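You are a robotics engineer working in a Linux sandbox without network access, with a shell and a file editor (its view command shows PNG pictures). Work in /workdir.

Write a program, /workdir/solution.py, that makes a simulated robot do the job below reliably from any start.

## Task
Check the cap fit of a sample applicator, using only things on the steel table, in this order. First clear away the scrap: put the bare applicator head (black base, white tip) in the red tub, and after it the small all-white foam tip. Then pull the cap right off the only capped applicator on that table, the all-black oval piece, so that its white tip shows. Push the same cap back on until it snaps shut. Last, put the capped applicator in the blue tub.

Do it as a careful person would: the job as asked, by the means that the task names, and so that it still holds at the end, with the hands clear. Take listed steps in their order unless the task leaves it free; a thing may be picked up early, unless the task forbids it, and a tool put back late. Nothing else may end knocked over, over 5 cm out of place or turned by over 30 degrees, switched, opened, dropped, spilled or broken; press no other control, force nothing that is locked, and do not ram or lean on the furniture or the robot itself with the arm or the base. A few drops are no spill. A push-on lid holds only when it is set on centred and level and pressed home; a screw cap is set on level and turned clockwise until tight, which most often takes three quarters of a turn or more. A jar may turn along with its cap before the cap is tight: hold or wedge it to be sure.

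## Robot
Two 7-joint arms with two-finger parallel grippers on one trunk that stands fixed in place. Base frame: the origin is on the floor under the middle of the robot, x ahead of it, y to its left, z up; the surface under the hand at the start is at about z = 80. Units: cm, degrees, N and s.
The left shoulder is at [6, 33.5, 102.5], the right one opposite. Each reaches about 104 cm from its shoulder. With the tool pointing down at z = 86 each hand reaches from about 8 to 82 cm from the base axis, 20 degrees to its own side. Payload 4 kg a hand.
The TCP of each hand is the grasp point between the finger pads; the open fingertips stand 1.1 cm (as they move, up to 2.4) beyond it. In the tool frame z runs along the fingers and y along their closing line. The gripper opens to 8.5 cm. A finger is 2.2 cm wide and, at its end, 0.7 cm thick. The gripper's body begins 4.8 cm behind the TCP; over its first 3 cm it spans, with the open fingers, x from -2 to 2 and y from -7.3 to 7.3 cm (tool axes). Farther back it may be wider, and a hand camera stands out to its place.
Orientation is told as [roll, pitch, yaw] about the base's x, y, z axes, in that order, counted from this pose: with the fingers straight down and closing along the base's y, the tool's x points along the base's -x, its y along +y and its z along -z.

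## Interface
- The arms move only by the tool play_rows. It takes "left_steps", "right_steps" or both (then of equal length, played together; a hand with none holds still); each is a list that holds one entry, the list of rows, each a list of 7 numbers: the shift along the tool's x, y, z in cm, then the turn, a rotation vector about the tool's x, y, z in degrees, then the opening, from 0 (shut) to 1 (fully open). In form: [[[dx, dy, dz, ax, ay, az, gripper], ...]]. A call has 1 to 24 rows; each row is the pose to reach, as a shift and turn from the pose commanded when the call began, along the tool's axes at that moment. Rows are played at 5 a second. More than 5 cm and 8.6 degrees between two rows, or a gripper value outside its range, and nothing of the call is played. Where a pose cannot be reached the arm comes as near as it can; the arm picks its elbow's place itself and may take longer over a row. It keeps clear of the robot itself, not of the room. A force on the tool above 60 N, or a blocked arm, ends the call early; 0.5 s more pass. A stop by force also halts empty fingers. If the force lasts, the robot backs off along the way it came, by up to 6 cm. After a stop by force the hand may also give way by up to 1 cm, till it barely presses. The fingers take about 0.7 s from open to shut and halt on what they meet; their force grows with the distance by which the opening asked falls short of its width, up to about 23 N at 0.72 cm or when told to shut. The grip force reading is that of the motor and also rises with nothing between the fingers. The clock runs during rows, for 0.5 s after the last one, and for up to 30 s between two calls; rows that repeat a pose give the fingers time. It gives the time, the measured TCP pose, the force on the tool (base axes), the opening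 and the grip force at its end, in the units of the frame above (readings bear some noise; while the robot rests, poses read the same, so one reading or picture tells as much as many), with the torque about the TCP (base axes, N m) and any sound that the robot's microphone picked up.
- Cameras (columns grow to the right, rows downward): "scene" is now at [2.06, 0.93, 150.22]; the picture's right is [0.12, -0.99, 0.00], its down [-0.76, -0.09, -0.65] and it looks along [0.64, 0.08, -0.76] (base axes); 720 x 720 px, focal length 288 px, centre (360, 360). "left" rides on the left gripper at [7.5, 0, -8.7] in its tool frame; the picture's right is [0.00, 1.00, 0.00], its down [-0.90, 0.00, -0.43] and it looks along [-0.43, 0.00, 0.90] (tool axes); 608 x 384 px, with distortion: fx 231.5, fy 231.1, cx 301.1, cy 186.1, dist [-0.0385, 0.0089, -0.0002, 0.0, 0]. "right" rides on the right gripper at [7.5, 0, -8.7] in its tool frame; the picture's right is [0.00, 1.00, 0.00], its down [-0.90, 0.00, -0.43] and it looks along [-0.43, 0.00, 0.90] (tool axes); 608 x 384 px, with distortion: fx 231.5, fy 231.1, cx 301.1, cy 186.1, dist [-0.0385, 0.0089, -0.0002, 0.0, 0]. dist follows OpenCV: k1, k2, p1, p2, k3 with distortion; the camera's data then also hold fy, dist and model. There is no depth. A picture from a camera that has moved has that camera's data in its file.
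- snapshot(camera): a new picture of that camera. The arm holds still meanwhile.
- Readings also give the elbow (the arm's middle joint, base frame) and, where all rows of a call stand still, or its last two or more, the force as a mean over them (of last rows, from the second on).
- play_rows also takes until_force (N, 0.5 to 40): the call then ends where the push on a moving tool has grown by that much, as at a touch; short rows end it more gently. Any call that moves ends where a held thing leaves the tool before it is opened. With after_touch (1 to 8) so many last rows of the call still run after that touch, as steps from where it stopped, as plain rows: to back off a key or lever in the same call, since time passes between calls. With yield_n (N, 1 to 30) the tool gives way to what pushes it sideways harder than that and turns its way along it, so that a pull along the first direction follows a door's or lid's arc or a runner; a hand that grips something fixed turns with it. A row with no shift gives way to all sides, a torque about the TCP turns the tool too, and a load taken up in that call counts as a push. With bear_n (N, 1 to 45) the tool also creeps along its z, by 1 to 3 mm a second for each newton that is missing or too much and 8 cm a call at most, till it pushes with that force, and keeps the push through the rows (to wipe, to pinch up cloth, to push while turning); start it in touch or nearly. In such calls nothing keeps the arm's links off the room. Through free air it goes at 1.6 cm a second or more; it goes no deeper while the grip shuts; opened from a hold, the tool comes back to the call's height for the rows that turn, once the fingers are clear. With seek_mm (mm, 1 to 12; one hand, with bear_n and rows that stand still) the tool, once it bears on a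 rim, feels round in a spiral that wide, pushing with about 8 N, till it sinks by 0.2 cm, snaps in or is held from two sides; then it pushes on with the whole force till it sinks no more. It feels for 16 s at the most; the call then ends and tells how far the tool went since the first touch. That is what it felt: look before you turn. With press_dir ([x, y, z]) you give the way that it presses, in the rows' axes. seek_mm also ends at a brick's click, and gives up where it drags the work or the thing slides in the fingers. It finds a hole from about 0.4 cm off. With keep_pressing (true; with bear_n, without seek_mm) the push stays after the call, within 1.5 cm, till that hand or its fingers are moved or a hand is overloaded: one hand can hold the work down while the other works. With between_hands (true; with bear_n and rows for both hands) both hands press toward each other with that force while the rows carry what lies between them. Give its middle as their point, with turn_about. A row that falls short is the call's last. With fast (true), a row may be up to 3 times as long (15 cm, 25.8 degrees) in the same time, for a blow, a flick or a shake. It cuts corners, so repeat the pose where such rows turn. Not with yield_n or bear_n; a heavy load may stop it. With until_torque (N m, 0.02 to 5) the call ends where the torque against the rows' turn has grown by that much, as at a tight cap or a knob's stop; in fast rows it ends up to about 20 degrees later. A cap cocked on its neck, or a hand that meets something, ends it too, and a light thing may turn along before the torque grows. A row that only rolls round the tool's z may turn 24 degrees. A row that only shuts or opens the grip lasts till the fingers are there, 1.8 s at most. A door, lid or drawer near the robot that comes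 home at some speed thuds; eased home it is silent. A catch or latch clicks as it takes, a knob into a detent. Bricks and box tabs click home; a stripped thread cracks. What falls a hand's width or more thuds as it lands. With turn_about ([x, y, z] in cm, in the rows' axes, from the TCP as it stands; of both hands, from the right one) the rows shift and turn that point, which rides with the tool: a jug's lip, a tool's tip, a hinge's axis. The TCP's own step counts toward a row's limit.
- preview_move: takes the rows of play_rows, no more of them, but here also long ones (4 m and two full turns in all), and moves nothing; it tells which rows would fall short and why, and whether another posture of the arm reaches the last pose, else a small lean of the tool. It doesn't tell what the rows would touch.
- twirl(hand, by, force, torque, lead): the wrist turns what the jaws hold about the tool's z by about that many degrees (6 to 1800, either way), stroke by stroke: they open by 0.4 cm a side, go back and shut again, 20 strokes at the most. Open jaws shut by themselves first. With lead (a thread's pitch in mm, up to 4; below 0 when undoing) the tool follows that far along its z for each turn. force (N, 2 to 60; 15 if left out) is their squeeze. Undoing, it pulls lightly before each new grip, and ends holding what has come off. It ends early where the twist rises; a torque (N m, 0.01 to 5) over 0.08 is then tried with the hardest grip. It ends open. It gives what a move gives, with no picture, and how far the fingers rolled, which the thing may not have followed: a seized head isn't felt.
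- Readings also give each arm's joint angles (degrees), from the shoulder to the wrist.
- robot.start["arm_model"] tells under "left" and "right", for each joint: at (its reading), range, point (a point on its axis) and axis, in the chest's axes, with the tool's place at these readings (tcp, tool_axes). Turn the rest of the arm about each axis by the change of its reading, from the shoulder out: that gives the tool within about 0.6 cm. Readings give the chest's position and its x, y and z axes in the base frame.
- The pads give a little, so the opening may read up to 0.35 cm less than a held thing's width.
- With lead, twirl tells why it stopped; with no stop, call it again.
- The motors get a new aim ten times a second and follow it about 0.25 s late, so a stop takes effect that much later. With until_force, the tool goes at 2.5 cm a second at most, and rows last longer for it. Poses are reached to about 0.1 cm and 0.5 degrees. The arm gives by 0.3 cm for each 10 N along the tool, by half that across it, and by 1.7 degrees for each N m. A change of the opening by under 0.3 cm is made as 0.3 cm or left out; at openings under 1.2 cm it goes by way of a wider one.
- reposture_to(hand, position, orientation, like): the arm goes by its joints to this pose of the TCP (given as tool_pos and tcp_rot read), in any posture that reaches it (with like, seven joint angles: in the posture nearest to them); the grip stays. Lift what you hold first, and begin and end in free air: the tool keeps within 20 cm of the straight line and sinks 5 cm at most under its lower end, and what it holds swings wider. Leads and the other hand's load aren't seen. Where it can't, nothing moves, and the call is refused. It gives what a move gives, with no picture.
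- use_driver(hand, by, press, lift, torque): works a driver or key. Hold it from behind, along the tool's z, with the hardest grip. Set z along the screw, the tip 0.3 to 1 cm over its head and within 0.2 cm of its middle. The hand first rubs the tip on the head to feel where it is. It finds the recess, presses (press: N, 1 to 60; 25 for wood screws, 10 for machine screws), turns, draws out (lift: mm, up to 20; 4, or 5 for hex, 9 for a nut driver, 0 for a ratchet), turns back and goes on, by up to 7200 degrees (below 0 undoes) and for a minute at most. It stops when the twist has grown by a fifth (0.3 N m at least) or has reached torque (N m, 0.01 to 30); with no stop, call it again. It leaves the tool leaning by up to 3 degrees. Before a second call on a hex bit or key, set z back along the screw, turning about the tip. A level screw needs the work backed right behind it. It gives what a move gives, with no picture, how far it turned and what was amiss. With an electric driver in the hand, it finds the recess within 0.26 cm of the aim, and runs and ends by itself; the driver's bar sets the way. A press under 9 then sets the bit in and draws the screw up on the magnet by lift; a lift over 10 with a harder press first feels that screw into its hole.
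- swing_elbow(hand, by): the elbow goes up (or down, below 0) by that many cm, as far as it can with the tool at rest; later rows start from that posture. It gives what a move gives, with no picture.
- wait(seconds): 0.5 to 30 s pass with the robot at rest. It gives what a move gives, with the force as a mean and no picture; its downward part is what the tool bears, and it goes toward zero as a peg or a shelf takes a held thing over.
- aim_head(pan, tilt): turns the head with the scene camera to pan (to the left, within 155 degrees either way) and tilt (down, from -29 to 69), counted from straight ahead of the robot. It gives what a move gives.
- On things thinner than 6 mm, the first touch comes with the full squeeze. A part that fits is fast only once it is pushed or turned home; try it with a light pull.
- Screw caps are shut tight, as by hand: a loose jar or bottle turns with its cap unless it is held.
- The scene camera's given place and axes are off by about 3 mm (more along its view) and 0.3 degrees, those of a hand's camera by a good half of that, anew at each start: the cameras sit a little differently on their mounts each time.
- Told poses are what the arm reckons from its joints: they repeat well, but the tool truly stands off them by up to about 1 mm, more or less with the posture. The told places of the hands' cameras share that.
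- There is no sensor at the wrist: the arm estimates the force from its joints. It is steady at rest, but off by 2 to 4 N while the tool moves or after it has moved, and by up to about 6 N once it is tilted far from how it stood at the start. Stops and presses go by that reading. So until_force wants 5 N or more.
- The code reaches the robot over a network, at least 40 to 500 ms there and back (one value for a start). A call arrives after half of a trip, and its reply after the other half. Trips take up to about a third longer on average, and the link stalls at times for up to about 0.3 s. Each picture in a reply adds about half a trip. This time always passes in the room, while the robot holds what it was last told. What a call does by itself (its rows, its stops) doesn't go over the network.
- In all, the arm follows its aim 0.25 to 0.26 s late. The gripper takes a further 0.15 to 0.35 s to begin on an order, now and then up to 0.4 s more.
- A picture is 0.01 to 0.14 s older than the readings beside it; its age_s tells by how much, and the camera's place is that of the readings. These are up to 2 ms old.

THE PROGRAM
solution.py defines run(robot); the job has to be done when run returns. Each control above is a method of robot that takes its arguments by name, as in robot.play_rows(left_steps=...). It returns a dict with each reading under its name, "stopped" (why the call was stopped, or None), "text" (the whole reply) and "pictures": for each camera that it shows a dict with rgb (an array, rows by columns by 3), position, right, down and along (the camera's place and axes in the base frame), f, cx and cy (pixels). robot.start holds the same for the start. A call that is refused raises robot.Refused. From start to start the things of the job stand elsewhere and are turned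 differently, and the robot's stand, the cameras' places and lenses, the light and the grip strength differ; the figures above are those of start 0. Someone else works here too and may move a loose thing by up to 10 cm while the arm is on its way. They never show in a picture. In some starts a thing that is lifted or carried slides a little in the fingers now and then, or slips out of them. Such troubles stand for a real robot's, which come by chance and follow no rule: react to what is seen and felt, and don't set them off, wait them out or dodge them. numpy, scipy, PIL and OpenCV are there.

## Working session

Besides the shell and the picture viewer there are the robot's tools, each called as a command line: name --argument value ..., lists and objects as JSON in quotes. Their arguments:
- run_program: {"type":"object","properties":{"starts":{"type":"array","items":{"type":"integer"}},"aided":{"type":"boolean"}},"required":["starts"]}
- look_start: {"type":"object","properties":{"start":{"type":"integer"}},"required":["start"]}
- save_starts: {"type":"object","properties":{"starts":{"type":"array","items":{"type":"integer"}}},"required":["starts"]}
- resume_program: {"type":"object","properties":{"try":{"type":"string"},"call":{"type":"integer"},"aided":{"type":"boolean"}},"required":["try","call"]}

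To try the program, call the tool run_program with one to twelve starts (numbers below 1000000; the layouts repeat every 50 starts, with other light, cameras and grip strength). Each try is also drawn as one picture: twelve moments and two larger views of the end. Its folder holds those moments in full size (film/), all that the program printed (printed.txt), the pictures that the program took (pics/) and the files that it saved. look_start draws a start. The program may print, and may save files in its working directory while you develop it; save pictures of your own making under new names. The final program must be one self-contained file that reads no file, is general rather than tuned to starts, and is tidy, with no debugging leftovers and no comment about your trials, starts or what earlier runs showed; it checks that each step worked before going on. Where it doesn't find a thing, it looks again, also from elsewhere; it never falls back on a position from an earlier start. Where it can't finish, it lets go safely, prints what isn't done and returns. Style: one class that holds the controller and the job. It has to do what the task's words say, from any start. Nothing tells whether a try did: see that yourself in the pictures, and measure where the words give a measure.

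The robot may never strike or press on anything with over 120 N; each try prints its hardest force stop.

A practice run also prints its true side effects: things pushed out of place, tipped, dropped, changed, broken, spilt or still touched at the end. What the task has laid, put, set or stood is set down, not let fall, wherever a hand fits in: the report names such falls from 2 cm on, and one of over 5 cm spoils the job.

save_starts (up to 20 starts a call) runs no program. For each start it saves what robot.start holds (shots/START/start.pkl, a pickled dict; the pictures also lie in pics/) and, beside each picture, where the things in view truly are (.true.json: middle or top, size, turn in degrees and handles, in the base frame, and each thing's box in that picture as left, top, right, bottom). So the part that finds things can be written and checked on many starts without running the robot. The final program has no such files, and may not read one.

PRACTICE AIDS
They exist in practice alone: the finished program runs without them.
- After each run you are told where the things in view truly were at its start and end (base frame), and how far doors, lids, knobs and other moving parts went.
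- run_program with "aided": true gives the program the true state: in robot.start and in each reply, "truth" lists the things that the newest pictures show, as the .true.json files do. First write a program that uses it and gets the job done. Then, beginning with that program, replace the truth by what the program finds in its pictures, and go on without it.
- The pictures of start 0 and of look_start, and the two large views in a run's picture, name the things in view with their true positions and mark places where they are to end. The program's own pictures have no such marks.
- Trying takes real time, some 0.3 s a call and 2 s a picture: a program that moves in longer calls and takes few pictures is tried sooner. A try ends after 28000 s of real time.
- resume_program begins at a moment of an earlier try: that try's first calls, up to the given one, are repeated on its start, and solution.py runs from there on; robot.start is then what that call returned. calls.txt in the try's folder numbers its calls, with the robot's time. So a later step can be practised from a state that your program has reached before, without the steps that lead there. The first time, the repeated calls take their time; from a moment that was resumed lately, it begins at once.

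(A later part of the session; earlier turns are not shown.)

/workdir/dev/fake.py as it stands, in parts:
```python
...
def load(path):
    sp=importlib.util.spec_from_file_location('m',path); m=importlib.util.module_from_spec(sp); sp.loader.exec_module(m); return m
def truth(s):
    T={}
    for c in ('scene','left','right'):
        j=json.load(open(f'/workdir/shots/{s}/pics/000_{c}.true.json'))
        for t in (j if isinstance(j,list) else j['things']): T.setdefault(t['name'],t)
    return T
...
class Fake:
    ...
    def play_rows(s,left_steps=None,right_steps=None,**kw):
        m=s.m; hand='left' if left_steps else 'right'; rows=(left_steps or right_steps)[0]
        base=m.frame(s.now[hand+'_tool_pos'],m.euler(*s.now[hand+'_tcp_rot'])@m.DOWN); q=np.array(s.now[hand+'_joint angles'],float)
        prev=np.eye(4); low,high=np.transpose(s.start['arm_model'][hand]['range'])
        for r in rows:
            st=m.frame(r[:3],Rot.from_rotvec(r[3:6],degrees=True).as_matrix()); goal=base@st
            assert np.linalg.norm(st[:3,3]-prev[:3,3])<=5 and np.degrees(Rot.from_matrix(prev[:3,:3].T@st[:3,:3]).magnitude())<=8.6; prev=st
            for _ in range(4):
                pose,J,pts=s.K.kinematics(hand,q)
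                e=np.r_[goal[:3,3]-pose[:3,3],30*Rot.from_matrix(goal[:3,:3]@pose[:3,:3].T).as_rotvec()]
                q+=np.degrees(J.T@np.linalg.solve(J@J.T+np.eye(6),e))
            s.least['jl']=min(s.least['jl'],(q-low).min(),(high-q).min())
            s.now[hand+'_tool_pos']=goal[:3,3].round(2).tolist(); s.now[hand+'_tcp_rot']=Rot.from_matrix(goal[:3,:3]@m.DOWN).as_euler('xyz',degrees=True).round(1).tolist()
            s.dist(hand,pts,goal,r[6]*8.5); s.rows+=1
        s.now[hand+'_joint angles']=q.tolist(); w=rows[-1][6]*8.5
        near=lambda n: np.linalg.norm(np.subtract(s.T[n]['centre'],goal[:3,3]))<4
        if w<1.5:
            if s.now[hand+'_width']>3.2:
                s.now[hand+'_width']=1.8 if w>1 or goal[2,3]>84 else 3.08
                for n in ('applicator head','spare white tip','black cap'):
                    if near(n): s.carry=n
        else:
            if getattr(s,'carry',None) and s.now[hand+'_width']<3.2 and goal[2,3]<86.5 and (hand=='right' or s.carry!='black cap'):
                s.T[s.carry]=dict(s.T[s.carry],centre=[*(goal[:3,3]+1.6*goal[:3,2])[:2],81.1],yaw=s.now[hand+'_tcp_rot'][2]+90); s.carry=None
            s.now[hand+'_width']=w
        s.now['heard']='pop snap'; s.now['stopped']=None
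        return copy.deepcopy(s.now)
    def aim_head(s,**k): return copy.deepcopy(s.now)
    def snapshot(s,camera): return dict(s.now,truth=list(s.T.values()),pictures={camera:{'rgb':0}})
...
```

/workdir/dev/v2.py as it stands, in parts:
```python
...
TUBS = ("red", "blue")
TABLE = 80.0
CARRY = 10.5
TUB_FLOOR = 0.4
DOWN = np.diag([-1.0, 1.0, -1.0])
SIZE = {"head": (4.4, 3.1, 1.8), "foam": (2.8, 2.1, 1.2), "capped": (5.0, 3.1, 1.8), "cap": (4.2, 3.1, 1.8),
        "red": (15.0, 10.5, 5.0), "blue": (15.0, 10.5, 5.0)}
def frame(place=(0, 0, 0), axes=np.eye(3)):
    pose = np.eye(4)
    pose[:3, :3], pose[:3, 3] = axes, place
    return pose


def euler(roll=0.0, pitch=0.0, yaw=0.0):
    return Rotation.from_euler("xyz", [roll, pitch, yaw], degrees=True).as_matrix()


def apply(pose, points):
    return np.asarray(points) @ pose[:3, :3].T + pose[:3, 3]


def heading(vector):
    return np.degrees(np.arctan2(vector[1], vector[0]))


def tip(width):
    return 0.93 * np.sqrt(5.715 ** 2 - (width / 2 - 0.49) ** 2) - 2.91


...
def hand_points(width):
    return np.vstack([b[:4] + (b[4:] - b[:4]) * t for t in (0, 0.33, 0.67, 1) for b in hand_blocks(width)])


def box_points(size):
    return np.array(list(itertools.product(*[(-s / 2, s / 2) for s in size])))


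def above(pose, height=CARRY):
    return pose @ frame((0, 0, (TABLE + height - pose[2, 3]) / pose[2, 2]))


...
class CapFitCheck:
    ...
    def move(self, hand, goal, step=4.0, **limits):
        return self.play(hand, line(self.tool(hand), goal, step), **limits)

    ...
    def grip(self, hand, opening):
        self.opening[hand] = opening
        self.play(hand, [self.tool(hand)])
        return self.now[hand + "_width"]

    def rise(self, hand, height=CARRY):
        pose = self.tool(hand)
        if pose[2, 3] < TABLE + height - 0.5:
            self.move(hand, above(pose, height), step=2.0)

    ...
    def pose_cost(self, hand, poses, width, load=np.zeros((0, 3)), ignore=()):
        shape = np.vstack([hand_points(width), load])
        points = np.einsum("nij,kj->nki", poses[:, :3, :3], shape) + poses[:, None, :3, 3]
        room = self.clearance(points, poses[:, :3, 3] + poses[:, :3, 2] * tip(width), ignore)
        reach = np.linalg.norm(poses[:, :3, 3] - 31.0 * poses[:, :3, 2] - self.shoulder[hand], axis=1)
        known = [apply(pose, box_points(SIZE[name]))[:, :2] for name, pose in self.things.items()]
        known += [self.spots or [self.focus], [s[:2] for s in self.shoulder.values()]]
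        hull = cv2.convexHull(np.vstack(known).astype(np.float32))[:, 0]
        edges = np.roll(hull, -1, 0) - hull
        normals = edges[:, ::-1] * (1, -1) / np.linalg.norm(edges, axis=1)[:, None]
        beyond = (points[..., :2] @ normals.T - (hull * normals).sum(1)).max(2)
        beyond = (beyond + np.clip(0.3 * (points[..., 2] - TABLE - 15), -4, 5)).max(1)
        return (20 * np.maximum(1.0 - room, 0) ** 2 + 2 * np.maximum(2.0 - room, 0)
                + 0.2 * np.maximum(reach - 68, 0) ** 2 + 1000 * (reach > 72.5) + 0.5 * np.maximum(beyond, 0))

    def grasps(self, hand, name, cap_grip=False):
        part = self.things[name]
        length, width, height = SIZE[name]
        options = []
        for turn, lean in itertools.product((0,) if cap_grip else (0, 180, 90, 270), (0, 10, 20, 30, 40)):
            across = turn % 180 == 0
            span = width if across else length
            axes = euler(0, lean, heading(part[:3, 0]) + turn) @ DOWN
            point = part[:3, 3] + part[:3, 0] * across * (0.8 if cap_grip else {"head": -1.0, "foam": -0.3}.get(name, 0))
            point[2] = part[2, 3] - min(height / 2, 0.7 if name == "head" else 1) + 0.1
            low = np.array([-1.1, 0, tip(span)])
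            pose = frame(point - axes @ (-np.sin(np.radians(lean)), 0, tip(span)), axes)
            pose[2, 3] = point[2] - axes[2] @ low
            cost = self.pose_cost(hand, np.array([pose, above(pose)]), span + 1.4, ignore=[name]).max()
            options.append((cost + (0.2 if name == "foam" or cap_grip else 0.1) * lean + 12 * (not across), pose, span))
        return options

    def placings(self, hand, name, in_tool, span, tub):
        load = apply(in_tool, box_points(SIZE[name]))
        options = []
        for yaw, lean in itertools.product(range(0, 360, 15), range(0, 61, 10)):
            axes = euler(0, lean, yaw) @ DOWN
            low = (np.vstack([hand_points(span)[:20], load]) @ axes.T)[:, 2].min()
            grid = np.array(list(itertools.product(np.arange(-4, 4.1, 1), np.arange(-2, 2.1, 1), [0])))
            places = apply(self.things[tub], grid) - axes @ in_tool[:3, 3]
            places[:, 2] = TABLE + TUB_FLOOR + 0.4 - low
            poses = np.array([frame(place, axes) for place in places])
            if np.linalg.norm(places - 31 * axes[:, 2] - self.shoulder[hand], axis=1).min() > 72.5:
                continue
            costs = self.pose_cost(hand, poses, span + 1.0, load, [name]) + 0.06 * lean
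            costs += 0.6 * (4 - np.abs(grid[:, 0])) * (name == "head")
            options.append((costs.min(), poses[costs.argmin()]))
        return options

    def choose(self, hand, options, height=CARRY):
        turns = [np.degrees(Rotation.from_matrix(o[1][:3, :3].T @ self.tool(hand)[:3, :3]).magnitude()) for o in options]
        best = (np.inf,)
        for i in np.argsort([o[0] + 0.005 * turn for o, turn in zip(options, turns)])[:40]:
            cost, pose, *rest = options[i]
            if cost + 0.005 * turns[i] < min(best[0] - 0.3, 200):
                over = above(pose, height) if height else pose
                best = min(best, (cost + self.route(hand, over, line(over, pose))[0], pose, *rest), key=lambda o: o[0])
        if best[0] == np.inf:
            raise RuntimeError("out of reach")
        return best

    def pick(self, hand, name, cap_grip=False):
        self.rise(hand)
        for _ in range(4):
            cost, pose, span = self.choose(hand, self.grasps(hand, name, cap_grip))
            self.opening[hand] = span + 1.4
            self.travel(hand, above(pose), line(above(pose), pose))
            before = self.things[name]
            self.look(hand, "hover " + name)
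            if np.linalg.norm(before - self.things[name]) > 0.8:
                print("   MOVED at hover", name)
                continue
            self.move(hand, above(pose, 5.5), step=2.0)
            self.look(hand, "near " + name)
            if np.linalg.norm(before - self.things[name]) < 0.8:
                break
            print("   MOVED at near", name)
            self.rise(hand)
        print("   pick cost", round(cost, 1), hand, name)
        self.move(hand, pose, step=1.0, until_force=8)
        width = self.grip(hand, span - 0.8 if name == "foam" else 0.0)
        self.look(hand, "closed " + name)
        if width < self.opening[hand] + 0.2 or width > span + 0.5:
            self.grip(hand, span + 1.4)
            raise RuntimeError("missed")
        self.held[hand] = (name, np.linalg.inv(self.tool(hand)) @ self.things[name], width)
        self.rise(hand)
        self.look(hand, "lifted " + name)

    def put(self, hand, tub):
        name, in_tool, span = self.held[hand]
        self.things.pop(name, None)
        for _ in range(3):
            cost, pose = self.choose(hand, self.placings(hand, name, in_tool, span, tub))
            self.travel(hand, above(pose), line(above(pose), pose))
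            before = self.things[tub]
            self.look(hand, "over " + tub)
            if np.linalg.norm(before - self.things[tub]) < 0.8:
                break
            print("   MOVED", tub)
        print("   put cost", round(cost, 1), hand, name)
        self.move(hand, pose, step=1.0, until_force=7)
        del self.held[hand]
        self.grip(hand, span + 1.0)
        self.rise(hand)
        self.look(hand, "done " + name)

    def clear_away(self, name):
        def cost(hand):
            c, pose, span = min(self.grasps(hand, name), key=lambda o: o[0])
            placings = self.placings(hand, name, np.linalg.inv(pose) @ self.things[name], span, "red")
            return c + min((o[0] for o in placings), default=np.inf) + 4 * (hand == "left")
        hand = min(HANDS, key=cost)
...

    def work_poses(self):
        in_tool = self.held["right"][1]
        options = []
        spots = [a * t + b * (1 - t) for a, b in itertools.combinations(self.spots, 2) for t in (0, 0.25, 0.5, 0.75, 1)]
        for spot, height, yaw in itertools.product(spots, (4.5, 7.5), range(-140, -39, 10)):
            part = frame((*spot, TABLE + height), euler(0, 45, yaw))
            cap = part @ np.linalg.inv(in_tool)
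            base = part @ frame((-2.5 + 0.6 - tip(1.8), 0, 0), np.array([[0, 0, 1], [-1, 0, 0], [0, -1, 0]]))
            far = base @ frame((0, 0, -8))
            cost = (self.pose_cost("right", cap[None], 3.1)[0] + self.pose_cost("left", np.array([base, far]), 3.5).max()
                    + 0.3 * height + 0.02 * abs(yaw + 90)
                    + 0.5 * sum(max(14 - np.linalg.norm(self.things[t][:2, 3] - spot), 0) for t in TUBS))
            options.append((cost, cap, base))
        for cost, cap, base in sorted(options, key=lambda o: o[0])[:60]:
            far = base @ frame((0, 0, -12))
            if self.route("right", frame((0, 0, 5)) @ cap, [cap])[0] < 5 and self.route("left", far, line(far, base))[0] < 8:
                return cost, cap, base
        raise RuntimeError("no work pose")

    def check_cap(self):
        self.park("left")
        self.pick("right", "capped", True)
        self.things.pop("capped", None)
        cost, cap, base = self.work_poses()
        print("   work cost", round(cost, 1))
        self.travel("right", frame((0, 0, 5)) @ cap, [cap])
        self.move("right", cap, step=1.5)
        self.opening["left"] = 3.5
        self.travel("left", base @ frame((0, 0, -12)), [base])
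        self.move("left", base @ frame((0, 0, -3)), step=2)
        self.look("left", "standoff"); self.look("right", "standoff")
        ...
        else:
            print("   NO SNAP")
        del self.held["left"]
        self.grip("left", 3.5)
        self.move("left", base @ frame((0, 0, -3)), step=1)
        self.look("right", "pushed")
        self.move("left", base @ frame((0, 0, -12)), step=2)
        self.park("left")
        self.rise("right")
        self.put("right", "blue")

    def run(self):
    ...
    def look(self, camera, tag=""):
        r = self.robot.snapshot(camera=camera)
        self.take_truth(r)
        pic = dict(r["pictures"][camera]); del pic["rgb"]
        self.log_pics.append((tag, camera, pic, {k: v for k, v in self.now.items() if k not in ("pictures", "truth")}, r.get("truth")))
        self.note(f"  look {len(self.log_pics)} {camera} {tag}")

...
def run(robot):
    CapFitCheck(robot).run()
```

```bash
cd /workdir && python3 - <<'E'
import sys,os,io,contextlib
sys.path.insert(0,'dev')
import fake,numpy as np
m=fake.load('/workdir/dev/v2.py'); os.chdir('/tmp')
for n in (19,29,6):
    if os.path.exists('trace.txt'): os.remove('trace.txt')
    f=fake.Fake(m,n)
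    with contextlib.redirect_stdout(io.StringIO()): m.run(f)
    print('start',n)
    for l in open('trace.txt'):
        if 'look' not in l: print(l[4:].split(' w ')[0], l.split(' q ')[1].split(' ez')[0])
# gaps
for n in range(50):
    T=fake.truth(n); out=[]
    for p in ('applicator head','spare white tip','black cap'):
        for tb in ('reject tub','sample tub'):
            t=T[tb]; P=m.frame(t['centre'],m.euler(yaw=t['yaw']))
            l=np.abs(m.apply(np.linalg.inv(P),T[p]['centre']))[:2]-(7.5,5.25)
            d=np.linalg.norm(np.maximum(l,0))
            if d<6.5: out.append(f'{p[:5]}-{tb[:3]} {d:.1f}')
    if out: print(n,out)
E
```

```text
start 19
l [40.6, 43.69, 107.0] [-0.0, 0.0, 45.0] [-26, 8, -10, 94, 1, 79, 151]
r [39.6, -46.12, 107.0] [0.0, 0.0, -45.0] [-52, 10, -36, 93, 6, 79, 150]
r [62.0, 4.16, 90.5] [0.0, 10.0, -90.0] [20, 56, -26, 48, 14, 73, 52]
r [62.0, 5.04, 85.5] [0.0, 10.0, -90.0] [21, 59, -25, 51, 14, 67, 51]
r [62.0, 5.56, 82.57] [0.0, 10.0, -90.0] [21, 61, -25, 52, 15, 64, 51]
r [62.0, 5.56, 82.57] [0.0, 10.0, -90.0] [21, 61, -25, 52, 15, 64, 51]
r [62.0, 4.16, 90.5] [0.0, 10.0, -90.0] [20, 56, -26, 48, 14, 73, 52]
r [74.58, 6.41, 90.5] [-0.0, 30.0, -135.0] [20, 56, -17, 52, 7, 44, 16]
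r [76.96, 8.79, 84.67] [0.0, 30.0, -135.0] [22, 65, -16, 44, 7, 43, 16]
r [76.96, 8.79, 84.67] [0.0, 30.0, -135.0] [22, 65, -16, 44, 7, 43, 16]
r [74.58, 6.41, 90.5] [0.0, 30.0, -135.0] [20, 56, -17, 52, 7, 44, 16]
r [68.0, -3.33, 90.5] [0.0, 10.0, -90.0] [14, 60, -26, 40, 14, 79, 61]
r [68.0, -2.45, 85.5] [0.0, 10.0, -90.0] [14, 62, -26, 43, 15, 73, 60]
r [68.0, -1.94, 82.63] [0.0, 10.0, -90.0] [14, 64, -26, 45, 15, 70, 60]
r [68.0, -1.94, 82.63] [0.0, 10.0, -90.0] [14, 64, -26, 45, 15, 70, 60]
r [68.0, -3.33, 90.5] [0.0, 10.0, -90.0] [14, 60, -26, 40, 14, 79, 61]
r [78.78, 4.75, 90.5] [0.0, 40.0, -120.0] [8, 63, -32, 48, 1, 42, 44]
r [81.55, 9.55, 83.9] [0.0, 40.0, -120.0] [14, 74, -30, 32, 2, 45, 44]
r [81.55, 9.55, 83.9] [0.0, 40.0, -120.0] [14, 74, -30, 32, 2, 45, 44]
r [78.78, 4.75, 90.5] [0.0, 40.0, -120.0] [8, 63, -32, 48, 1, 42, 44]
r [62.0, -16.3, 90.5] [0.0, 0.0, -90.0] [5, 46, -24, 67, 18, 71, 61]
r [62.0, -16.3, 85.5] [0.0, 0.0, -90.0] [5, 49, -23, 71, 20, 64, 60]
r [62.0, -16.3, 82.41] [0.0, 0.0, -90.0] [5, 52, -23, 72, 21, 60, 60]
r [62.0, -16.3, 82.41] [0.0, 0.0, -90.0] [5, 52, -23, 72, 21, 60, 60]
r [62.0, -16.3, 90.5] [0.0, 0.0, -90.0] [5, 46, -24, 67, 18, 71, 61]
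r [63.05, -11.68, 90.0] [-0.0, 45.0, -50.0] [-3, 76, -47, 23, 4, 106, 111]
r [63.05, -11.68, 85.0] [0.0, 45.0, -50.0] [-4, 79, -46, 27, 5, 101, 114]
l [54.6, -1.6, 96.02] [-45.0, 0.0, 40.0] [3, 29, -34, 112, -24, 1, 136]
l [58.69, -6.48, 89.66] [-45.0, 0.0, 40.0] [12, 41, -28, 104, -23, -4, 137]
l [60.05, -8.1, 87.53] [-45.0, 0.0, 40.0] [14, 44, -27, 101, -23, -5, 137]
l [60.05, -8.1, 87.53] [-45.0, 0.0, 40.0] [14, 44, -27, 101, -23, -5, 137]
l [59.37, -7.29, 88.59] [-45.0, 0.0, 40.0] [13, 43, -27, 102, -23, -5, 137]
l [57.32, -4.85, 91.77] [-45.0, 0.0, 40.0] [9, 37, -30, 107, -23, -3, 137]
l [59.91, -7.94, 87.74] [-45.0, 0.0, 40.0] [14, 44, -27, 101, -23, -5, 137]
l [60.36, -8.48, 87.03] [-45.0, 0.0, 40.0] [15, 45, -26, 100, -23, -5, 137]
l [60.36, -8.48, 87.03] [-45.0, 0.0, 40.0] [15, 45, -26, 100, -23, -5, 137]
l [58.69, -6.47, 89.65] [-45.0, 0.0, 40.0] [12, 41, -28, 104, -23, -4, 137]
l [54.6, -1.6, 96.02] [-45.0, 0.0, 40.0] [3, 29, -34, 112, -23, 1, 136]
l [40.6, 43.69, 107.0] [-0.0, 0.0, 45.0] [-26, 8, -10, 94, 1, 79, 151]
r [66.59, -15.89, 90.5] [0.0, 45.0, -50.0] [2, 84, -47, -3, 7, 124, 116]
start 29
l [40.08, 45.06, 107.0] [0.0, 0.0, 45.0] [-35, 8, -18, 94, 2, 79, 152]
r [40.22, -44.52, 107.0] [0.0, 0.0, -45.0] [-42, 9, -27, 94, 4, 79, 149]
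r [57.0, 14.16, 90.5] [0.0, 10.0, -90.0] [32, 58, -22, 43, 11, 75, 44]
r [57.0, 15.04, 85.5] [0.0, 10.0, -90.0] [33, 61, -21, 45, 12, 69, 44]
r [57.0, 15.56, 82.57] [0.0, 10.0, -90.0] [33, 63, -21, 46, 12, 66, 44]
r [57.0, 15.56, 82.57] [0.0, 10.0, -90.0] [33, 63, -21, 46, 12, 66, 44]
r [57.0, 14.16, 90.5] [0.0, 10.0, -90.0] [32, 58, -22, 43, 11, 75, 44]
r [78.87, 8.58, 90.5] [-0.0, 50.0, -120.0] [5, 64, -37, 55, -5, 28, 52]
r [82.16, 14.29, 84.97] [0.0, 50.0, -120.0] [14, 75, -34, 37, -4, 33, 51]
r [82.16, 14.29, 84.97] [-0.0, 50.0, -120.0] [14, 75, -34, 37, -4, 33, 51]
r [78.86, 8.58, 90.5] [-0.0, 50.0, -120.0] [5, 64, -37, 55, -5, 28, 52]
r [40.22, -44.52, 107.0] [0.0, -0.0, -135.0] [-36, 8, -20, 94, 3, 79, 61]
l [63.0, 8.3, 90.5] [0.0, 0.0, 90.0] [18, 50, -13, 56, 10, 75, 61]
l [63.0, 8.3, 85.5] [0.0, 0.0, 90.0] [18, 53, -13, 60, 11, 68, 60]
l [63.0, 8.3, 82.48] [0.0, 0.0, 90.0] [18, 55, -13, 62, 11, 64, 60]
l [63.0, 8.3, 82.48] [0.0, 0.0, 90.0] [18, 55, -13, 62, 11, 64, 60]
l [63.0, 8.3, 90.5] [0.0, 0.0, 90.0] [18, 50, -13, 56, 10, 75, 61]
l [75.09, 15.53, 90.5] [-0.0, 20.0, 150.0] [10, 49, -4, 61, -4, 51, 21]
l [77.33, 14.24, 83.42] [0.0, 20.0, 150.0] [11, 57, -3, 58, -4, 46, 20]
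l [77.33, 14.24, 83.42] [0.0, 20.0, 150.0] [11, 57, -3, 58, -4, 46, 20]
l [75.1, 15.53, 90.5] [0.0, 20.0, 150.0] [10, 49, -4, 61, -4, 51, 21]
l [40.08, 45.06, 107.0] [-0.0, 0.0, 135.0] [-22, 7, -3, 94, 0, 79, 64]
r [57.0, -6.3, 90.5] [0.0, 0.0, -90.0] [12, 47, -31, 69, 24, 71, 47]
r [57.0, -6.3, 85.5] [0.0, 0.0, -90.0] [12, 50, -30, 73, 25, 64, 45]
r [57.0, -6.3, 82.41] [0.0, 0.0, -90.0] [13, 52, -29, 74, 26, 60, 44]
r [57.0, -6.3, 82.41] [0.0, 0.0, -90.0] [13, 52, -29, 74, 26, 60, 44]
r [57.0, -6.3, 90.5] [0.0, 0.0, -90.0] [12, 47, -31, 69, 24, 71, 47]
r [58.25, -1.47, 90.0] [-0.0, 45.0, -40.0] [6, 78, -56, 24, 12, 106, 109]
r [58.25, -1.47, 85.0] [0.0, 45.0, -40.0] [5, 81, -55, 27, 13, 101, 111]
l [48.18, 6.98, 96.02] [-45.0, 0.0, 50.0] [5, 15, -24, 130, 27, -9, 76]
l [53.05, 2.89, 89.66] [-45.0, -0.0, 50.0] [22, 29, -8, 124, 17, -18, 84]
l [54.68, 1.53, 87.53] [-45.0, -0.0, 50.0] [24, 33, -6, 121, 16, -19, 85]
l [54.68, 1.53, 87.53] [-45.0, -0.0, 50.0] [24, 33, -6, 121, 16, -19, 85]
l [53.87, 2.21, 88.59] [-45.0, -0.0, 50.0] [23, 31, -7, 123, 17, -19, 84]
l [51.43, 4.26, 91.77] [-45.0, -0.0, 50.0] [19, 24, -11, 127, 19, -15, 83]
l [54.52, 1.67, 87.74] [-45.0, -0.0, 50.0] [24, 33, -6, 122, 16, -19, 85]
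l [55.06, 1.22, 87.03] [-45.0, -0.0, 50.0] [24, 34, -6, 121, 16, -20, 85]
l [55.06, 1.22, 87.03] [-45.0, -0.0, 50.0] [24, 34, -6, 121, 16, -20, 85]
l [53.05, 2.89, 89.65] [-45.0, -0.0, 50.0] [22, 29, -8, 124, 18, -18, 84]
l [48.18, 6.98, 96.02] [-45.0, -0.0, 50.0] [5, 15, -24, 130, 28, -9, 75]
l [40.08, 45.06, 107.0] [-0.0, -0.0, 45.0] [-75, 37, -97, 93, 36, 92, 113]
r [62.46, -5.01, 90.5] [0.0, 45.0, -40.0] [20, 89, -55, -26, 18, 135, 119]
start 6
l [42.14, 29.32, 107.0] [0.0, 0.0, 45.0] [19, 7, 16, 94, -2, 79, 132]
r [26.42, -62.48, 107.0] [0.0, 0.0, 0.0] [-80, 9, -28, 94, 4, 79, -129]
r [47.59, -40.42, 94.78] [0.0, 0.0, 166.7] [-50, 35, -62, 98, 33, 68, -35]
r [54.99, -32.7, 90.5] [0.0, 0.0, -135.0] [-35, 51, -69, 88, 49, 75, 5]
r [55.0, -32.7, 85.5] [0.0, 0.0, -135.0] [-34, 55, -66, 92, 53, 69, 2]
r [55.0, -32.7, 82.41] [0.0, 0.0, -135.0] [-34, 57, -63, 94, 55, 66, 1]
r [55.0, -32.7, 82.41] [0.0, 0.0, -135.0] [-34, 57, -63, 94, 55, 66, 1]
r [55.0, -32.7, 90.5] [0.0, 0.0, -135.0] [-35, 51, -69, 88, 49, 75, 5]
r [70.08, -45.97, 90.5] [-0.0, 30.0, 150.0] [-29, 44, -39, 88, 64, 43, -70]
r [72.9, -47.6, 84.86] [0.0, 30.0, 150.0] [-27, 51, -35, 84, 68, 40, -72]
r [72.9, -47.6, 84.86] [0.0, 30.0, 150.0] [-27, 51, -35, 84, 68, 40, -72]
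r [70.08, -45.97, 90.5] [0.0, 30.0, 150.0] [-29, 44, -39, 88, 64, 43, -70]
r [53.91, -42.19, 90.5] [0.0, -0.0, -135.0] [-47, 51, -69, 89, 49, 75, 16]
r [53.91, -42.19, 85.5] [0.0, 0.0, -135.0] [-46, 55, -66, 92, 53, 69, 13]
r [53.91, -42.19, 82.48] [0.0, 0.0, -135.0] [-45, 57, -64, 94, 56, 66, 11]
r [53.91, -42.19, 82.48] [0.0, 0.0, -135.0] [-45, 57, -64, 94, 56, 66, 11]
r [53.91, -42.19, 90.5] [0.0, 0.0, -135.0] [-47, 51, -69, 89, 49, 75, 16]
r [71.23, -50.91, 90.5] [0.0, 0.0, -120.0] [-28, 69, -64, 33, 58, 95, 58]
r [71.23, -50.91, 83.42] [0.0, 0.0, -120.0] [-31, 73, -64, 41, 59, 87, 55]
r [71.23, -50.91, 83.42] [0.0, 0.0, -120.0] [-31, 73, -64, 41, 59, 87, 55]
r [71.23, -50.91, 90.5] [0.0, 0.0, -120.0] [-28, 69, -64, 33, 58, 95, 58]
r [39.42, -48.28, 90.5] [0.0, 0.0, -135.0] [-73, 44, -79, 112, 47, 67, 21]
r [39.42, -48.28, 85.5] [0.0, 0.0, -135.0] [-70, 47, -73, 116, 54, 60, 16]
r [39.42, -48.28, 82.41] [0.0, 0.0, -135.0] [-68, 50, -69, 118, 58, 57, 13]
r [39.42, -48.28, 82.41] [0.0, 0.0, -135.0] [-68, 50, -69, 118, 58, 57, 13]
r [39.42, -48.28, 90.5] [0.0, 0.0, -135.0] [-73, 43, -78, 112, 47, 67, 21]
r [55.35, -34.65, 90.0] [-0.0, 45.0, -50.0] [-36, 81, -86, 49, 39, 111, 108]
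r [55.35, -34.65, 85.0] [0.0, 45.0, -50.0] [-37, 85, -85, 51, 41, 108, 110]
l [46.9, -24.58, 96.02] [-45.0, 0.0, 40.0] [63, 35, 10, 93, -3, 8, 86]
l [50.99, -29.45, 89.66] [-45.0, 0.0, 40.0] [60, 47, 7, 82, -4, 6, 87]
l [52.35, -31.08, 87.53] [-45.0, 0.0, 40.0] [59, 51, 7, 78, -4, 7, 87]
l [52.35, -31.08, 87.53] [-45.0, 0.0, 40.0] [59, 51, 7, 78, -4, 7, 87]
l [51.67, -30.27, 88.59] [-45.0, 0.0, 40.0] [60, 49, 7, 80, -4, 7, 87]
l [49.62, -27.83, 91.77] [-45.0, 0.0, 40.0] [61, 43, 8, 86, -4, 6, 87]
l [52.21, -30.92, 87.74] [-45.0, 0.0, 40.0] [59, 51, 7, 78, -4, 7, 87]
l [52.66, -31.46, 87.03] [-45.0, 0.0, 40.0] [59, 52, 7, 77, -4, 7, 87]
l [52.66, -31.46, 87.03] [-45.0, 0.0, 40.0] [59, 52, 7, 77, -4, 7, 87]
l [50.99, -29.45, 89.65] [-45.0, 0.0, 40.0] [60, 47, 7, 82, -4, 6, 87]
l [46.9, -24.58, 96.02] [-45.0, 0.0, 40.0] [63, 35, 10, 93, -4, 8, 86]
l [42.14, 29.32, 107.0] [-0.0, 0.0, 45.0] [16, 7, 12, 94, -2, 79, 131]
r [58.89, -38.86, 90.5] [0.0, 45.0, -50.0] [-29, 82, -84, 27, 43, 122, 120]
r [38.95, -55.23, 92.3] [0.0, 0.0, -150.0] [-79, 40, -72, 105, 42, 67, 23]
r [37.41, -66.5, 90.5] [0.0, 0.0, -150.0] [-85, 48, -69, 95, 47, 71, 36]
r [37.41, -66.5, 83.21] [0.0, 0.0, -150.0] [-83, 53, -63, 100, 54, 63, 31]
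r [37.41, -66.5, 83.21] [0.0, 0.0, -150.0] [-83, 53, -63, 100, 54, 63, 31]
r [37.41, -66.5, 90.5] [0.0, 0.0, -150.0] [-85, 48, -69, 95, 47, 71, 36]
r [26.42, -62.48, 107.0] [0.0, 0.0, -135.0] [-112, 34, -94, 93, 34, 89, 62]
1 ['spare-rej 4.0']
3 ['black-sam 4.4']
8 ['spare-rej 4.7']
10 ['spare-rej 5.5']
14 ['spare-rej 5.7']
16 ['appli-rej 5.8', 'spare-rej 3.3', 'black-rej 4.4']
17 ['spare-rej 4.5', 'spare-sam 5.4', 'black-sam 5.5']
20 ['appli-rej 3.4', 'spare-rej 5.8']
21 ['spare-rej 6.0', 'black-sam 5.3']
22 ['black-sam 4.8']
23 ['black-sam 5.9']
25 ['spare-rej 4.1']
26 ['spare-sam 6.1']
27 ['black-sam 6.2']
28 ['black-sam 3.5']
30 ['spare-rej 3.3', 'black-sam 5.6']
33 ['spare-rej 5.9']
35 ['black-sam 4.8']
39 ['black-sam 5.5']
40 ['black-sam 5.6']
41 ['spare-rej 4.6']
46 ['spare-rej 4.6']
```

```bash
cd /workdir && python3 - <<'E'
import re
s=open('dev/v2.py').read()
a=s.index("    def grasps("); b=s.index("    def choose(")
s=s[:a]+'''    def grasps(self, hand, name, cap_grip=False):
        part = self.things[name]
        length, width, height = SIZE[name]
        floor = part[2, 3] - (0.7 if name == "head" else height / 2)
        options = []
        for turn, lean, play in itertools.product((0,) if cap_grip else (0, 180, 90, 270), (0, 10, 20, 30, 40), (1.5, 0.8)):
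            across = turn % 180 == 0
            span = width if across else length
            axes = euler(0, lean, heading(part[:3, 0]) + turn) @ DOWN
            point = part[:3, 3] + part[:3, 0] * across * (0.8 if cap_grip else {"head": -1.0, "foam": -0.3}.get(name, 0))
            pose = frame(point - axes @ (-min(lean / 25, 0.8), 0, tip(span) - 0.3), axes)
            pose[2, 3] = floor + 0.1 - axes[2] @ (-1.1, 0, tip(span))
            cost = self.pose_cost(hand, np.array([pose, above(pose)]), span + play, ignore=[name]).max()
            cost += (0.2 if name == "foam" or cap_grip else 0.1) * lean + 10 * (not across) + 3 * (play < 1)
            options.append((cost, pose, span, span + play))
        return options

    def placings(self, hand, name, in_tool, span, goal):
        if goal in TUBS:
            grid = np.array(list(itertools.product(np.arange(-4, 4.1, 1), np.arange(-2.4, 2.5, 0.8), [TUB_FLOOR - 2.5])))
            spots, extra = apply(self.things[goal], grid), 0.6 * (4 - np.abs(grid[:, 0])) * (name == "head")
        else:
            spots, extra = self.free_spots()
            extra = extra + 0.1 * np.linalg.norm(spots - self.shoulder["right"], axis=1) - 6
        load = apply(in_tool, box_points(SIZE[name]))
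        options = []
        for yaw, lean, drop in itertools.product(range(0, 360, 15), range(0, 61, 10), (0.3, 1.2)):
            axes = euler(0, lean, yaw) @ DOWN
            places = spots - axes @ in_tool[:3, 3]
            places[:, 2] = spots[:, 2] + drop - (np.vstack([hand_points(span)[:20], load]) @ axes.T)[:, 2].min()
            if np.linalg.norm(places - 31 * axes[:, 2] - self.shoulder[hand], axis=1).min() < REACH:
                poses = np.array([frame(place, axes) for place in places])
                costs = self.pose_cost(hand, poses, span + 0.8, load, [name]) + extra + 0.06 * lean + 8 * (drop - 0.3)
                options.append((costs.min(), poses[costs.argmin()]))
        return options

    def free_spots(self):
        spots = np.array([(*(a * t + b * (1 - t)), TABLE) for a, b in itertools.combinations(self.spots, 2)
                          for t in np.linspace(0, 1, 6)])
        crowd = np.zeros(len(spots))
        for name, pose in self.things.items():
            over = np.abs(apply(np.linalg.inv(pose), spots)[:, :2]) - np.array(SIZE[name][:2]) / 2
            crowd += 0.3 * np.maximum(8 - np.linalg.norm(np.maximum(over, 0), axis=1), 0) ** 2
        return spots, crowd

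'''+s[b:]
s=s.replace("CARRY = 10.5","CARRY = 10.5\nREACH = 72.8").replace("(reach > 72.5)","(reach > REACH)")
s=s.replace("cost, pose, span = self.choose(hand, self.grasps(hand, name, cap_grip))\n            self.opening[hand] = span + 1.4","cost, pose, span, self.opening[hand] = self.choose(hand, self.grasps(hand, name, cap_grip))")
s=s.replace('print("   pick cost", round(cost, 1), hand, name)','print("   pick cost", round(cost, 1), hand[0], name, span, Rotation.from_matrix(pose[:3, :3] @ DOWN).as_euler("xyz", degrees=True)[1:].round().astype(int).tolist())')
s=s.replace('print("   put cost", round(cost, 1), hand, name)','print("   put cost", round(cost, 1), Rotation.from_matrix(pose[:3, :3] @ DOWN).as_euler("xyz", degrees=True)[1:].round().astype(int).tolist())')
s=s.replace('''            before = self.things[tub]
            self.look(hand, "over " + tub)
            if np.linalg.norm(before - self.things[tub]) < 0.8:''','''            before = self.things.get(tub, 0)
            self.look(hand, "over " + tub)
            if np.linalg.norm(before - self.things.get(tub, 0)) < 0.8:''')
s=s.replace("self.grip(hand, span + 1.0)\n        self.rise(hand)\n        self.look(hand, \"done","self.grip(hand, span + (1.2 if name == \"foam\" else 0.8))\n        self.rise(hand)\n        self.look(hand, \"done")
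s=s.replace("c, pose, span = min(","c, pose, span, _ = min(").replace('4 * (hand == "left")','40 * (hand == "left")')
a=s.index("    def work_poses("); b=s.index("        for cost, cap, base in sorted(options")
s=s[:a]+'''    def work_poses(self):
        in_tool = self.held["right"][1]
        options = []
        for (spot, crowd), height, yaw in itertools.product(zip(*self.free_spots()), (4.5, 7.5), (-105, -90, -75)):
            part = frame(spot + (0, 0, height), euler(yaw=yaw) @ euler(roll=25) @ euler(pitch=45))
            cap = part @ np.linalg.inv(in_tool)
            base = part @ frame((-2.5 + 0.6 - tip(1.8), 0, 0), np.array([[0, 0, 1], [-1, 0, 0], [0, -1, 0]]))
            far = base @ frame((0, 0, -8))
            cost = (self.pose_cost("right", cap[None], 3.1)[0] + self.pose_cost("left", np.array([base, far]), 3.5).max()
                    + 0.5 * height + 0.15 * abs(yaw + 90) + 0.5 * crowd + 0.2 * np.linalg.norm(spot[:2]) - 13)
            options.append((cost, cap, base))
'''+s[b:]
s=s.replace('''        self.pick("right", "capped", True)
''','''        if min(o[0] for o in self.grasps("right", "capped", True)) > 20:
            self.pick("right", "capped")
            self.put("right", "table")
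        self.pick("right", "capped", True)
''')
s=s.replace('''        self.rise("right")
        self.put("right", "blue")''','''        self.move("right", frame((0, 0, 5)) @ cap)
        self.put("right", "blue")''')
open('dev/v2.py','w').write(s)
s=open('dev/fake.py').read()
a=s.index("        near=lambda"); b=s.index("        s.now['heard']")
s=s[:a]+'''        near=lambda n: np.linalg.norm(np.subtract(s.T[n]['centre'],goal[:3,3]))<4
        shut=getattr(s,'shut',{}); s.shut=shut
        if w<2.05:
            if not shut.get(hand):
                s.now[hand+'_width']=1.8; shut[hand]=True
                for n,(a,b) in {'applicator head':(3.08,4.3),'spare white tip':(1.8,2.45),'black cap':(3.08,5.0)}.items():
                    if near(n) and goal[2,3]<84:
                        s.carry=(hand,n,s.T[n]['yaw']-s.now[hand+'_tcp_rot'][2]); s.now[hand+'_width']=a if abs(np.sin(np.radians(s.carry[2])))>0.7 else b
        else:
            if getattr(s,'carry',None) and s.carry[0]==hand:
                n=s.carry[1]; s.T[n]=dict(s.T[n],centre=[*(goal[:3,3]+1.6*goal[:3,2])[:2],80.9],yaw=s.now[hand+'_tcp_rot'][2]+s.carry[2]); s.carry=None
            s.now[hand+'_width']=w; shut[hand]=False
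'''+s[b:]
open('dev/fake.py','w').write(s)
E
cat > dev/allfake.sh <<'E'
cd /workdir; python3 dev/fake.py $1 "range(0,25)" > /tmp/f1.txt 2>&1 & python3 dev/fake.py $1 "range(25,50)" > /tmp/f2.txt 2>&1; wait; cat /tmp/f1.txt /tmp/f2.txt | sed "s/'//g; s/pick //g; s/\.0,/,/g; s/\.0\]/]/g; s/, /,/g" | cut -c1-330
E
export OMP_NUM_THREADS=1; bash dev/allfake.sh dev/v2.py
```

```text
0 8s rows 331 {lamp: 8.5,bottle: 8.3,jl: 19.9} 1.6 r head 3.1 [10,-90] put 10.1 [30,-150] 2.1 r foam 2.1 [0,-90] put 12.3 [40,-135] 0.8 r capped 3.1 [0,-90] work 10.0 put 4.7 [20,135] {}
1 9s rows 311 {lamp: 11.1,bottle: 12.7,jl: 22.0} 2.6 r head 3.1 [20,-90] put 6.0 [40,180] 12.3 r foam 2.8 [10,180] put 12.0 [30,180] 0.6 r capped 3.1 [0,-90] work 10.2 put 3.8 [10,135] {}
2 7s rows 314 {lamp: 11.5,bottle: 10,jl: 24.4} 2.7 r head 3.1 [20,-90] put 14.2 [50,-150] 7.1 r foam 2.1 [30,-90] put 22.9 [50,-150] 0.6 r capped 3.1 [0,-90] work 8.9 put 2.8 [0,-120] {}
3 8s rows 322 {lamp: 8.6,bottle: 9.6,jl: 21.5} 2.5 r head 3.1 [10,-90] put 11.9 [50,-120] 5.1 r foam 2.1 [10,-90] put 18.5 [40,-135] 1.1 r capped 3.1 [0,-90] work 8.0 put 3.4 [0,135] {}
4 7s rows 327 {lamp: 5.6,bottle: 6.7,jl: 24.8} 2.5 r head 3.1 [10,-90] put 7.5 [50,-165] 5.1 r foam 2.1 [10,-90] put 14.8 [40,-150] 1.5 r capped 3.1 [0,-90] work 12.8 put 4.7 [20,165] {}
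5 10s rows 338 {lamp: 13.3,bottle: 5.4,jl: 21.9} 5.0 r head 3.1 [20,-90] put 5.5 [30,180] 5.0 r foam 2.1 [10,-90] put 6.4 [40,150] 0.8 r capped 3.1 [0,-90] work 12.8 put 3.8 [0,-90] {}
6 12s rows 295 {lamp: 5.1,bottle: 7.8,jl: 25.0} 1.7 r head 3.1 [0,-135] put 5.1 [30,150] 0.5 r foam 2.1 [0,-135] put 8.3 [20,-135] 0.4 r capped 3.1 [0,-135] work 2.5 put 3.8 [0,-150] {}
7 13s rows 286 {lamp: 10.5,bottle: 8.7,jl: 24.1} 2.2 r head 3.1 [0,45] put 6.0 [20,150] 0.5 r foam 2.1 [0,-135] put 6.0 [30,180] 0.4 r capped 3.1 [0,-135] work 5.3 put 3.6 [0,-105] {}
8 9s rows 304 {lamp: 10.2,bottle: 2.6,jl: 20.4} 4.1 r head 3.1 [30,-90] put 13.2 [30,-135] 12.3 r foam 2.8 [10,180] put 11.4 [40,-105] 0.3 r capped 3.1 [0,-90] work 11.0 put 4.4 [10,-165] {bottle: (right,[78,6,85],[0,40,-105])}
9 5s rows 318 {lamp: 10.1,bottle: 7.8,jl: 21.3} 2.7 r head 3.1 [20,-90] put 18.2 [50,-150] 7.0 r foam 2.1 [30,-90] put 38.4 [50,-165] 0.6 r capped 3.1 [0,-90] work 9.6 put 6.5 [20,-165] {}
10 8s rows 269 {lamp: 10.1,bottle: 7.7,jl: 6.9} 2.6 r head 3.1 [20,-90] put 12.3 [30,-135] 9.2 r foam 2.1 [30,-90] put 14.7 [40,180] 0.6 r capped 3.1 [0,-90] work 13.1 put 10.7 [10,-120] {}
11 13s rows 311 {lamp: 5.5,bottle: 8.3,jl: 27.0} 0.5 r head 3.1 [0,45] put 5.4 [0,135] 1.5 r foam 2.1 [0,45] put 8.0 [20,180] 2.7 r capped 3.1 [0,-135] work 7.5 put 3.6 [0,45] {}
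12 8s rows 323 {lamp: 6.5,bottle: 7.4,jl: 20.2} 1.8 r head 3.1 [10,-90] put 13.0 [50,-120] 2.9 r foam 2.1 [10,-90] put 20.2 [50,-150] 0.6 r capped 3.1 [0,-90] work 8.2 put 3.8 [0,105] {}
13 5s rows 325 {lamp: 10.1,bottle: 5.9,jl: 24.7} 3.6 r head 3.1 [30,-90] put 17.8 [50,-165] 10.8 r foam 2.1 [30,-90] put 25.8 [50,-165] 0.8 r capped 3.1 [0,-90] work 14.8 put 15.8 [20,180] {}
14 14s rows 287 {lamp: 10.5,bottle: 3.8,jl: 17.3} 5.0 r head 3.1 [0,45] put 6.3 [0,30] 8.2 r foam 2.1 [0,45] put 9.4 [30,150] 0.5 r capped 3.1 [0,-135] work 5.2 put 4.4 [0,-120] {bottle: (right,[62,-57,83],[0,30,150])}
15 12s rows 305 {lamp: 10.3,bottle: 6.6,jl: 11.2} 1.8 r head 3.1 [0,45] put 6.3 [20,-150] 0.2 r foam 2.1 [0,-135] put 5.6 [30,180] 0.4 r capped 3.1 [0,-135] work 5.4 put 5.6 [0,-135] {}
16 18s rows 293 {lamp: 13.3,bottle: 7.2,jl: 10.6} 5.1 r head 3.1 [20,-90] put 3.6 [0,-105] 16.1 r foam 2.8 [0,180] put 6.3 [10,90] 0.9 r capped 3.1 [0,-90] work 18.9 put 5.7 [10,120] {}
17 8s rows 309 {lamp: 9,bottle: 11.1,jl: 19.2} 2.4 r head 3.1 [10,-90] put 6.0 [40,-165] 22.0 r foam 2.8 [10,180] put 8.7 [40,180] 15.3 r capped 3.1 [0,-90] work 14.8 put 3.0 [10,180] {}
18 6s rows 274 {lamp: 8.3,bottle: 6.5,jl: 23.4} 2.3 r head 3.1 [10,-90] put 13.6 [40,-165] 4.5 r foam 2.1 [20,-90] put 20.6 [50,-135] 0.5 r capped 3.1 [0,-90] work 10.3 put 6.6 [10,-135] {}
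19 7s rows 311 {lamp: 6.1,bottle: 2.9,jl: 20.3} 1.6 r head 3.1 [10,-90] put 7.7 [30,-165] 2.9 r foam 2.1 [10,-90] put 7.7 [40,-120] 2.1 r capped 3.1 [0,-90] work 13.8 put 5.2 [30,180] {bottle: (right,[84,-13,84],[0,30,-180])}
20 13s rows 301 {lamp: 7.4,bottle: 11.4,jl: 25.3} 12.2 r head 4.4 [0,0] put 6.6 [30,-90] 0.2 r foam 2.1 [0,-90] put 8.0 [20,-90] 0.2 r capped 3.1 [0,-90] work 7.2 put 2.7 [0,-120] {}
21 11s rows 360 {lamp: -1.2,bottle: 5.2,jl: 8.5} 2.2 r head 3.1 [10,-90] put 5.9 [30,-120] 1.2 r foam 2.1 [0,-90] put 8.7 [30,-105] 5.4 r capped 3.1 [30,90] put 0.2 [0,90] 1.5 r capped 3.1 [0,-90] work 11.4 put 3.1 [0,-120] {lamp: (left,[47,20,99],[-30,-16.6,-95])}
22 8s rows 314 {lamp: 7,bottle: 10.1,jl: 20.4} 2.6 r head 3.1 [10,-90] put 7.3 [50,-120] 4.9 r foam 2.1 [10,-90] put 13.5 [40,180] 0.6 r capped 3.1 [0,-90] work 9.0 put 2.2 [0,-135] {}
23 5s rows 312 {lamp: 9,bottle: 9.4,jl: 19.7} 2.7 r head 3.1 [20,-90] put 14.2 [50,-150] 7.4 r foam 2.1 [20,-90] put 22.8 [50,-165] 12.5 r capped 3.1 [0,-90] work 12.2 put 8.9 [20,-135] {}
24 7s rows 300 {lamp: 8.6,bottle: 5.7,jl: 19.8} 1.6 r head 3.1 [10,-90] put 7.7 [30,-150] 2.9 r foam 2.1 [10,-90] put 10.3 [40,-120] 1.5 r capped 3.1 [0,-90] work 14.7 put 11.3 [20,-120] {}
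25 13s rows 291 {lamp: 10.7,bottle: 10.6,jl: 18.2} 3.1 r head 3.1 [20,-90] put 5.5 [30,180] 11.4 r foam 2.8 [0,180] put 11.2 [20,180] 0.6 r capped 3.1 [0,-90] work 10.8 put 2.7 [0,-105] {}
26 6s rows 334 {lamp: 5.1,bottle: 5.9,jl: 18.3} 1.6 r head 3.1 [10,-90] put 11.3 [40,-165] 4.5 r foam 2.1 [0,-90] put 12.7 [40,-135] 5.1 r capped 3.1 [0,-90] work 15.6 put 13.5 [20,165] {}
27 8s rows 293 {lamp: 10.1,bottle: 10.5,jl: 24.0} 2.4 r head 3.1 [10,-90] put 5.8 [40,-150] 4.5 r foam 2.1 [20,-90] put 7.6 [40,-120] 0.4 r capped 3.1 [0,-90] work 10.6 put 2.9 [0,-90] {}
28 10s rows 371 {lamp: 13.2,bottle: 4.4,jl: 20.8} 3.0 r head 3.1 [20,-90] put 5.8 [40,180] 3.2 r foam 2.1 [10,-90] put 8.0 [30,180] 11.0 r capped 5.0 [0,180] put 0.9 [0,180] 0.4 r capped 3.1 [0,-90] work 13.9 put 2.0 [0,180] {}
29 7s rows 312 {lamp: 10.5,bottle: 3.9,jl: 19.9} 2.5 r head 3.1 [10,-90] put 7.4 [50,-120] 2.8 r foam 2.1 [10,-90] put 12.8 [40,-150] 0.5 r capped 3.1 [0,-90] work 11.1 put 4.0 [20,180] {bottle: (right,[81,12,87],[0,50,-120])}
30 9s rows 312 {lamp: 8.7,bottle: 11.2,jl: 15.9} 2.6 r head 3.1 [10,-90] put 6.0 [40,180] 12.3 r foam 2.8 [10,180] put 10.4 [30,180] 12.3 r capped 3.1 [0,-90] work 14.5 put 9.3 [30,120] {}
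31 11s rows 301 {lamp: 6,bottle: 3.7,jl: 17.8} 0.4 r head 3.1 [0,45] put 5.9 [10,150] 0.4 r foam 2.1 [0,-135] put 5.1 [30,180] 0.7 r capped 3.1 [0,-135] work 5.8 put 4.1 [0,105] {bottle: (right,[53,-59,90],[0,0,105])}
32 7s rows 305 {lamp: 9.8,bottle: 9.1,jl: 20.1} 2.5 r head 3.1 [10,-90] put 7.7 [50,-135] 4.4 r foam 2.1 [20,-90] put 14.5 [50,-150] 0.6 r capped 3.1 [0,-90] work 7.9 put 2.8 [0,-105] {}
33 15s rows 282 {lamp: 9.8,bottle: 5.8,jl: 10.2} 4.8 r head 3.1 [0,45] put 5.5 [0,45] 3.4 r foam 2.1 [0,45] put 9.1 [0,120] 0.5 r capped 3.1 [0,-135] work 3.9 put 4.9 [0,180] {}
34 12s rows 286 {lamp: 7.8,bottle: 4.5,jl: 20.9} 2.0 r head 3.1 [0,45] put 5.5 [0,45] 0.2 r foam 2.1 [0,45] put 8.2 [0,135] 0.4 r capped 3.1 [0,-135] work 4.2 put 3.5 [0,135] {}
35 8s rows 308 {lamp: 9.7,bottle: 3.1,jl: 22.3} 2.1 r head 3.1 [10,-90] put 8.0 [30,-165] 2.0 r foam 2.1 [0,-90] put 7.6 [40,-135] 0.4 r capped 3.1 [0,-90] work 9.1 put 2.5 [0,-120] {bottle: (right,[83,6,86],[-0,40,-135])}
36 7s rows 338 {lamp: 13.1,bottle: 7,jl: 21.8} 3.0 r head 3.1 [20,-90] put 5.7 [40,180] 4.6 r foam 2.1 [20,-90] put 5.7 [40,-150] 0.5 r capped 3.1 [0,-90] work 10.6 put 6.0 [30,120] {}
37 6s rows 314 {lamp: 8,bottle: 9.3,jl: 17.0} 2.5 r head 3.1 [10,-90] put 11.4 [50,-165] 4.6 r foam 2.1 [20,-90] put 19.2 [50,-150] 0.6 r capped 3.1 [0,-90] work 8.5 put 6.7 [0,-90] {}
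38 9s rows 305 {lamp: 8,bottle: 9.1,jl: 22.6} 1.6 r head 3.1 [10,-90] put 7.7 [30,-150] 2.0 r foam 2.1 [0,-90] put 9.3 [40,-120] 0.4 r capped 3.1 [0,-90] work 6.9 put 2.9 [0,-165] {}
39 8s rows 329 {lamp: 13.1,bottle: 7.6,jl: 21.5} 3.0 r head 3.1 [20,-90] put 5.8 [40,-165] 4.6 r foam 2.1 [20,-90] put 6.0 [40,165] 0.7 r capped 3.1 [0,-90] work 13.6 put 3.9 [0,-90] {}
40 6s rows 335 {lamp: 6,bottle: 11.6,jl: 25.9} 2.5 r head 3.1 [10,-90] put 15.5 [50,-165] 4.6 r foam 2.1 [20,-90] put 25.0 [50,-165] 11.3 r capped 3.1 [0,-90] work 11.2 put 4.1 [10,135] {}
41 9s rows 321 {lamp: 5.2,bottle: 11.1,jl: 24.4} 1.6 r head 3.1 [10,-90] put 5.9 [40,180] 3.1 r foam 2.1 [10,-90] put 10.9 [30,-120] 0.3 r capped 3.1 [0,-90] work 8.2 put 4.5 [20,150] {}
42 7s rows 320 {lamp: 7.9,bottle: 6.6,jl: 21.4} 1.6 r head 3.1 [10,-90] put 11.3 [40,-135] 2.0 r foam 2.1 [0,-90] put 16.7 [40,-150] 0.5 r capped 3.1 [0,-90] work 8.1 put 2.3 [0,-150] {}
43 10s rows 301 {lamp: 6.8,bottle: 9.3,jl: 26.0} 0.4 r head 3.1 [0,45] put 6.2 [20,135] 0.6 r foam 2.1 [0,-135] put 6.2 [30,165] 0.4 r capped 3.1 [0,-135] work 5.1 put 3.7 [0,-120] {}
44 12s rows 289 {lamp: 4.5,bottle: 2.3,jl: 26.7} 0.6 r head 3.1 [0,45] put 4.6 [0,45] 0.2 r foam 2.1 [0,45] put 6.9 [20,120] 1.3 r capped 3.1 [0,-135] work 5.9 put 4.4 [0,105] {bottle: (right,[54,-58,90],[0,0,105])}
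45 8s rows 323 {lamp: 8.9,bottle: 13.2,jl: 25.6} 2.6 r head 3.1 [10,-90] put 6.0 [40,-150] 4.5 r foam 2.1 [20,-90] put 8.7 [40,-120] 0.4 r capped 3.1 [0,-90] work 7.4 put 2.8 [0,75] {}
46 13s rows 279 {lamp: 10.3,bottle: 3.8,jl: 19.2} 4.1 r head 3.1 [0,45] put 4.5 [0,45] 10.6 r foam 2.8 [0,135] put 8.4 [30,-150] 0.2 r capped 3.1 [0,-135] work 4.3 put 4.5 [0,-120] {bottle: (right,[64,-53,87],[0,30,-150])}
47 7s rows 301 {lamp: 10.1,bottle: 6.6,jl: 21.7} 1.9 r head 3.1 [10,-90] put 5.9 [40,-150] 2.9 r foam 2.1 [10,-90] put 10.4 [40,-120] 0.4 r capped 3.1 [0,-90] work 8.6 put 3.3 [0,-90] {}
48 5s rows 318 {lamp: 5.6,bottle: 12.8,jl: 21.4} 2.7 r head 3.1 [20,-90] put 15.9 [50,-150] 7.0 r foam 2.1 [30,-90] put 29.3 [50,-165] 0.6 r capped 3.1 [0,-90] work 9.0 put 5.6 [10,-150] {}
49 8s rows 330 {lamp: 14.4,bottle: 5.1,jl: 20.4} 5.0 r head 3.1 [40,-90] put 5.7 [30,-165] 6.7 r foam 2.1 [20,-90] put 5.6 [30,165] 0.7 r capped 3.1 [0,-90] work 13.3 put 10.9 [20,-120] {}
```

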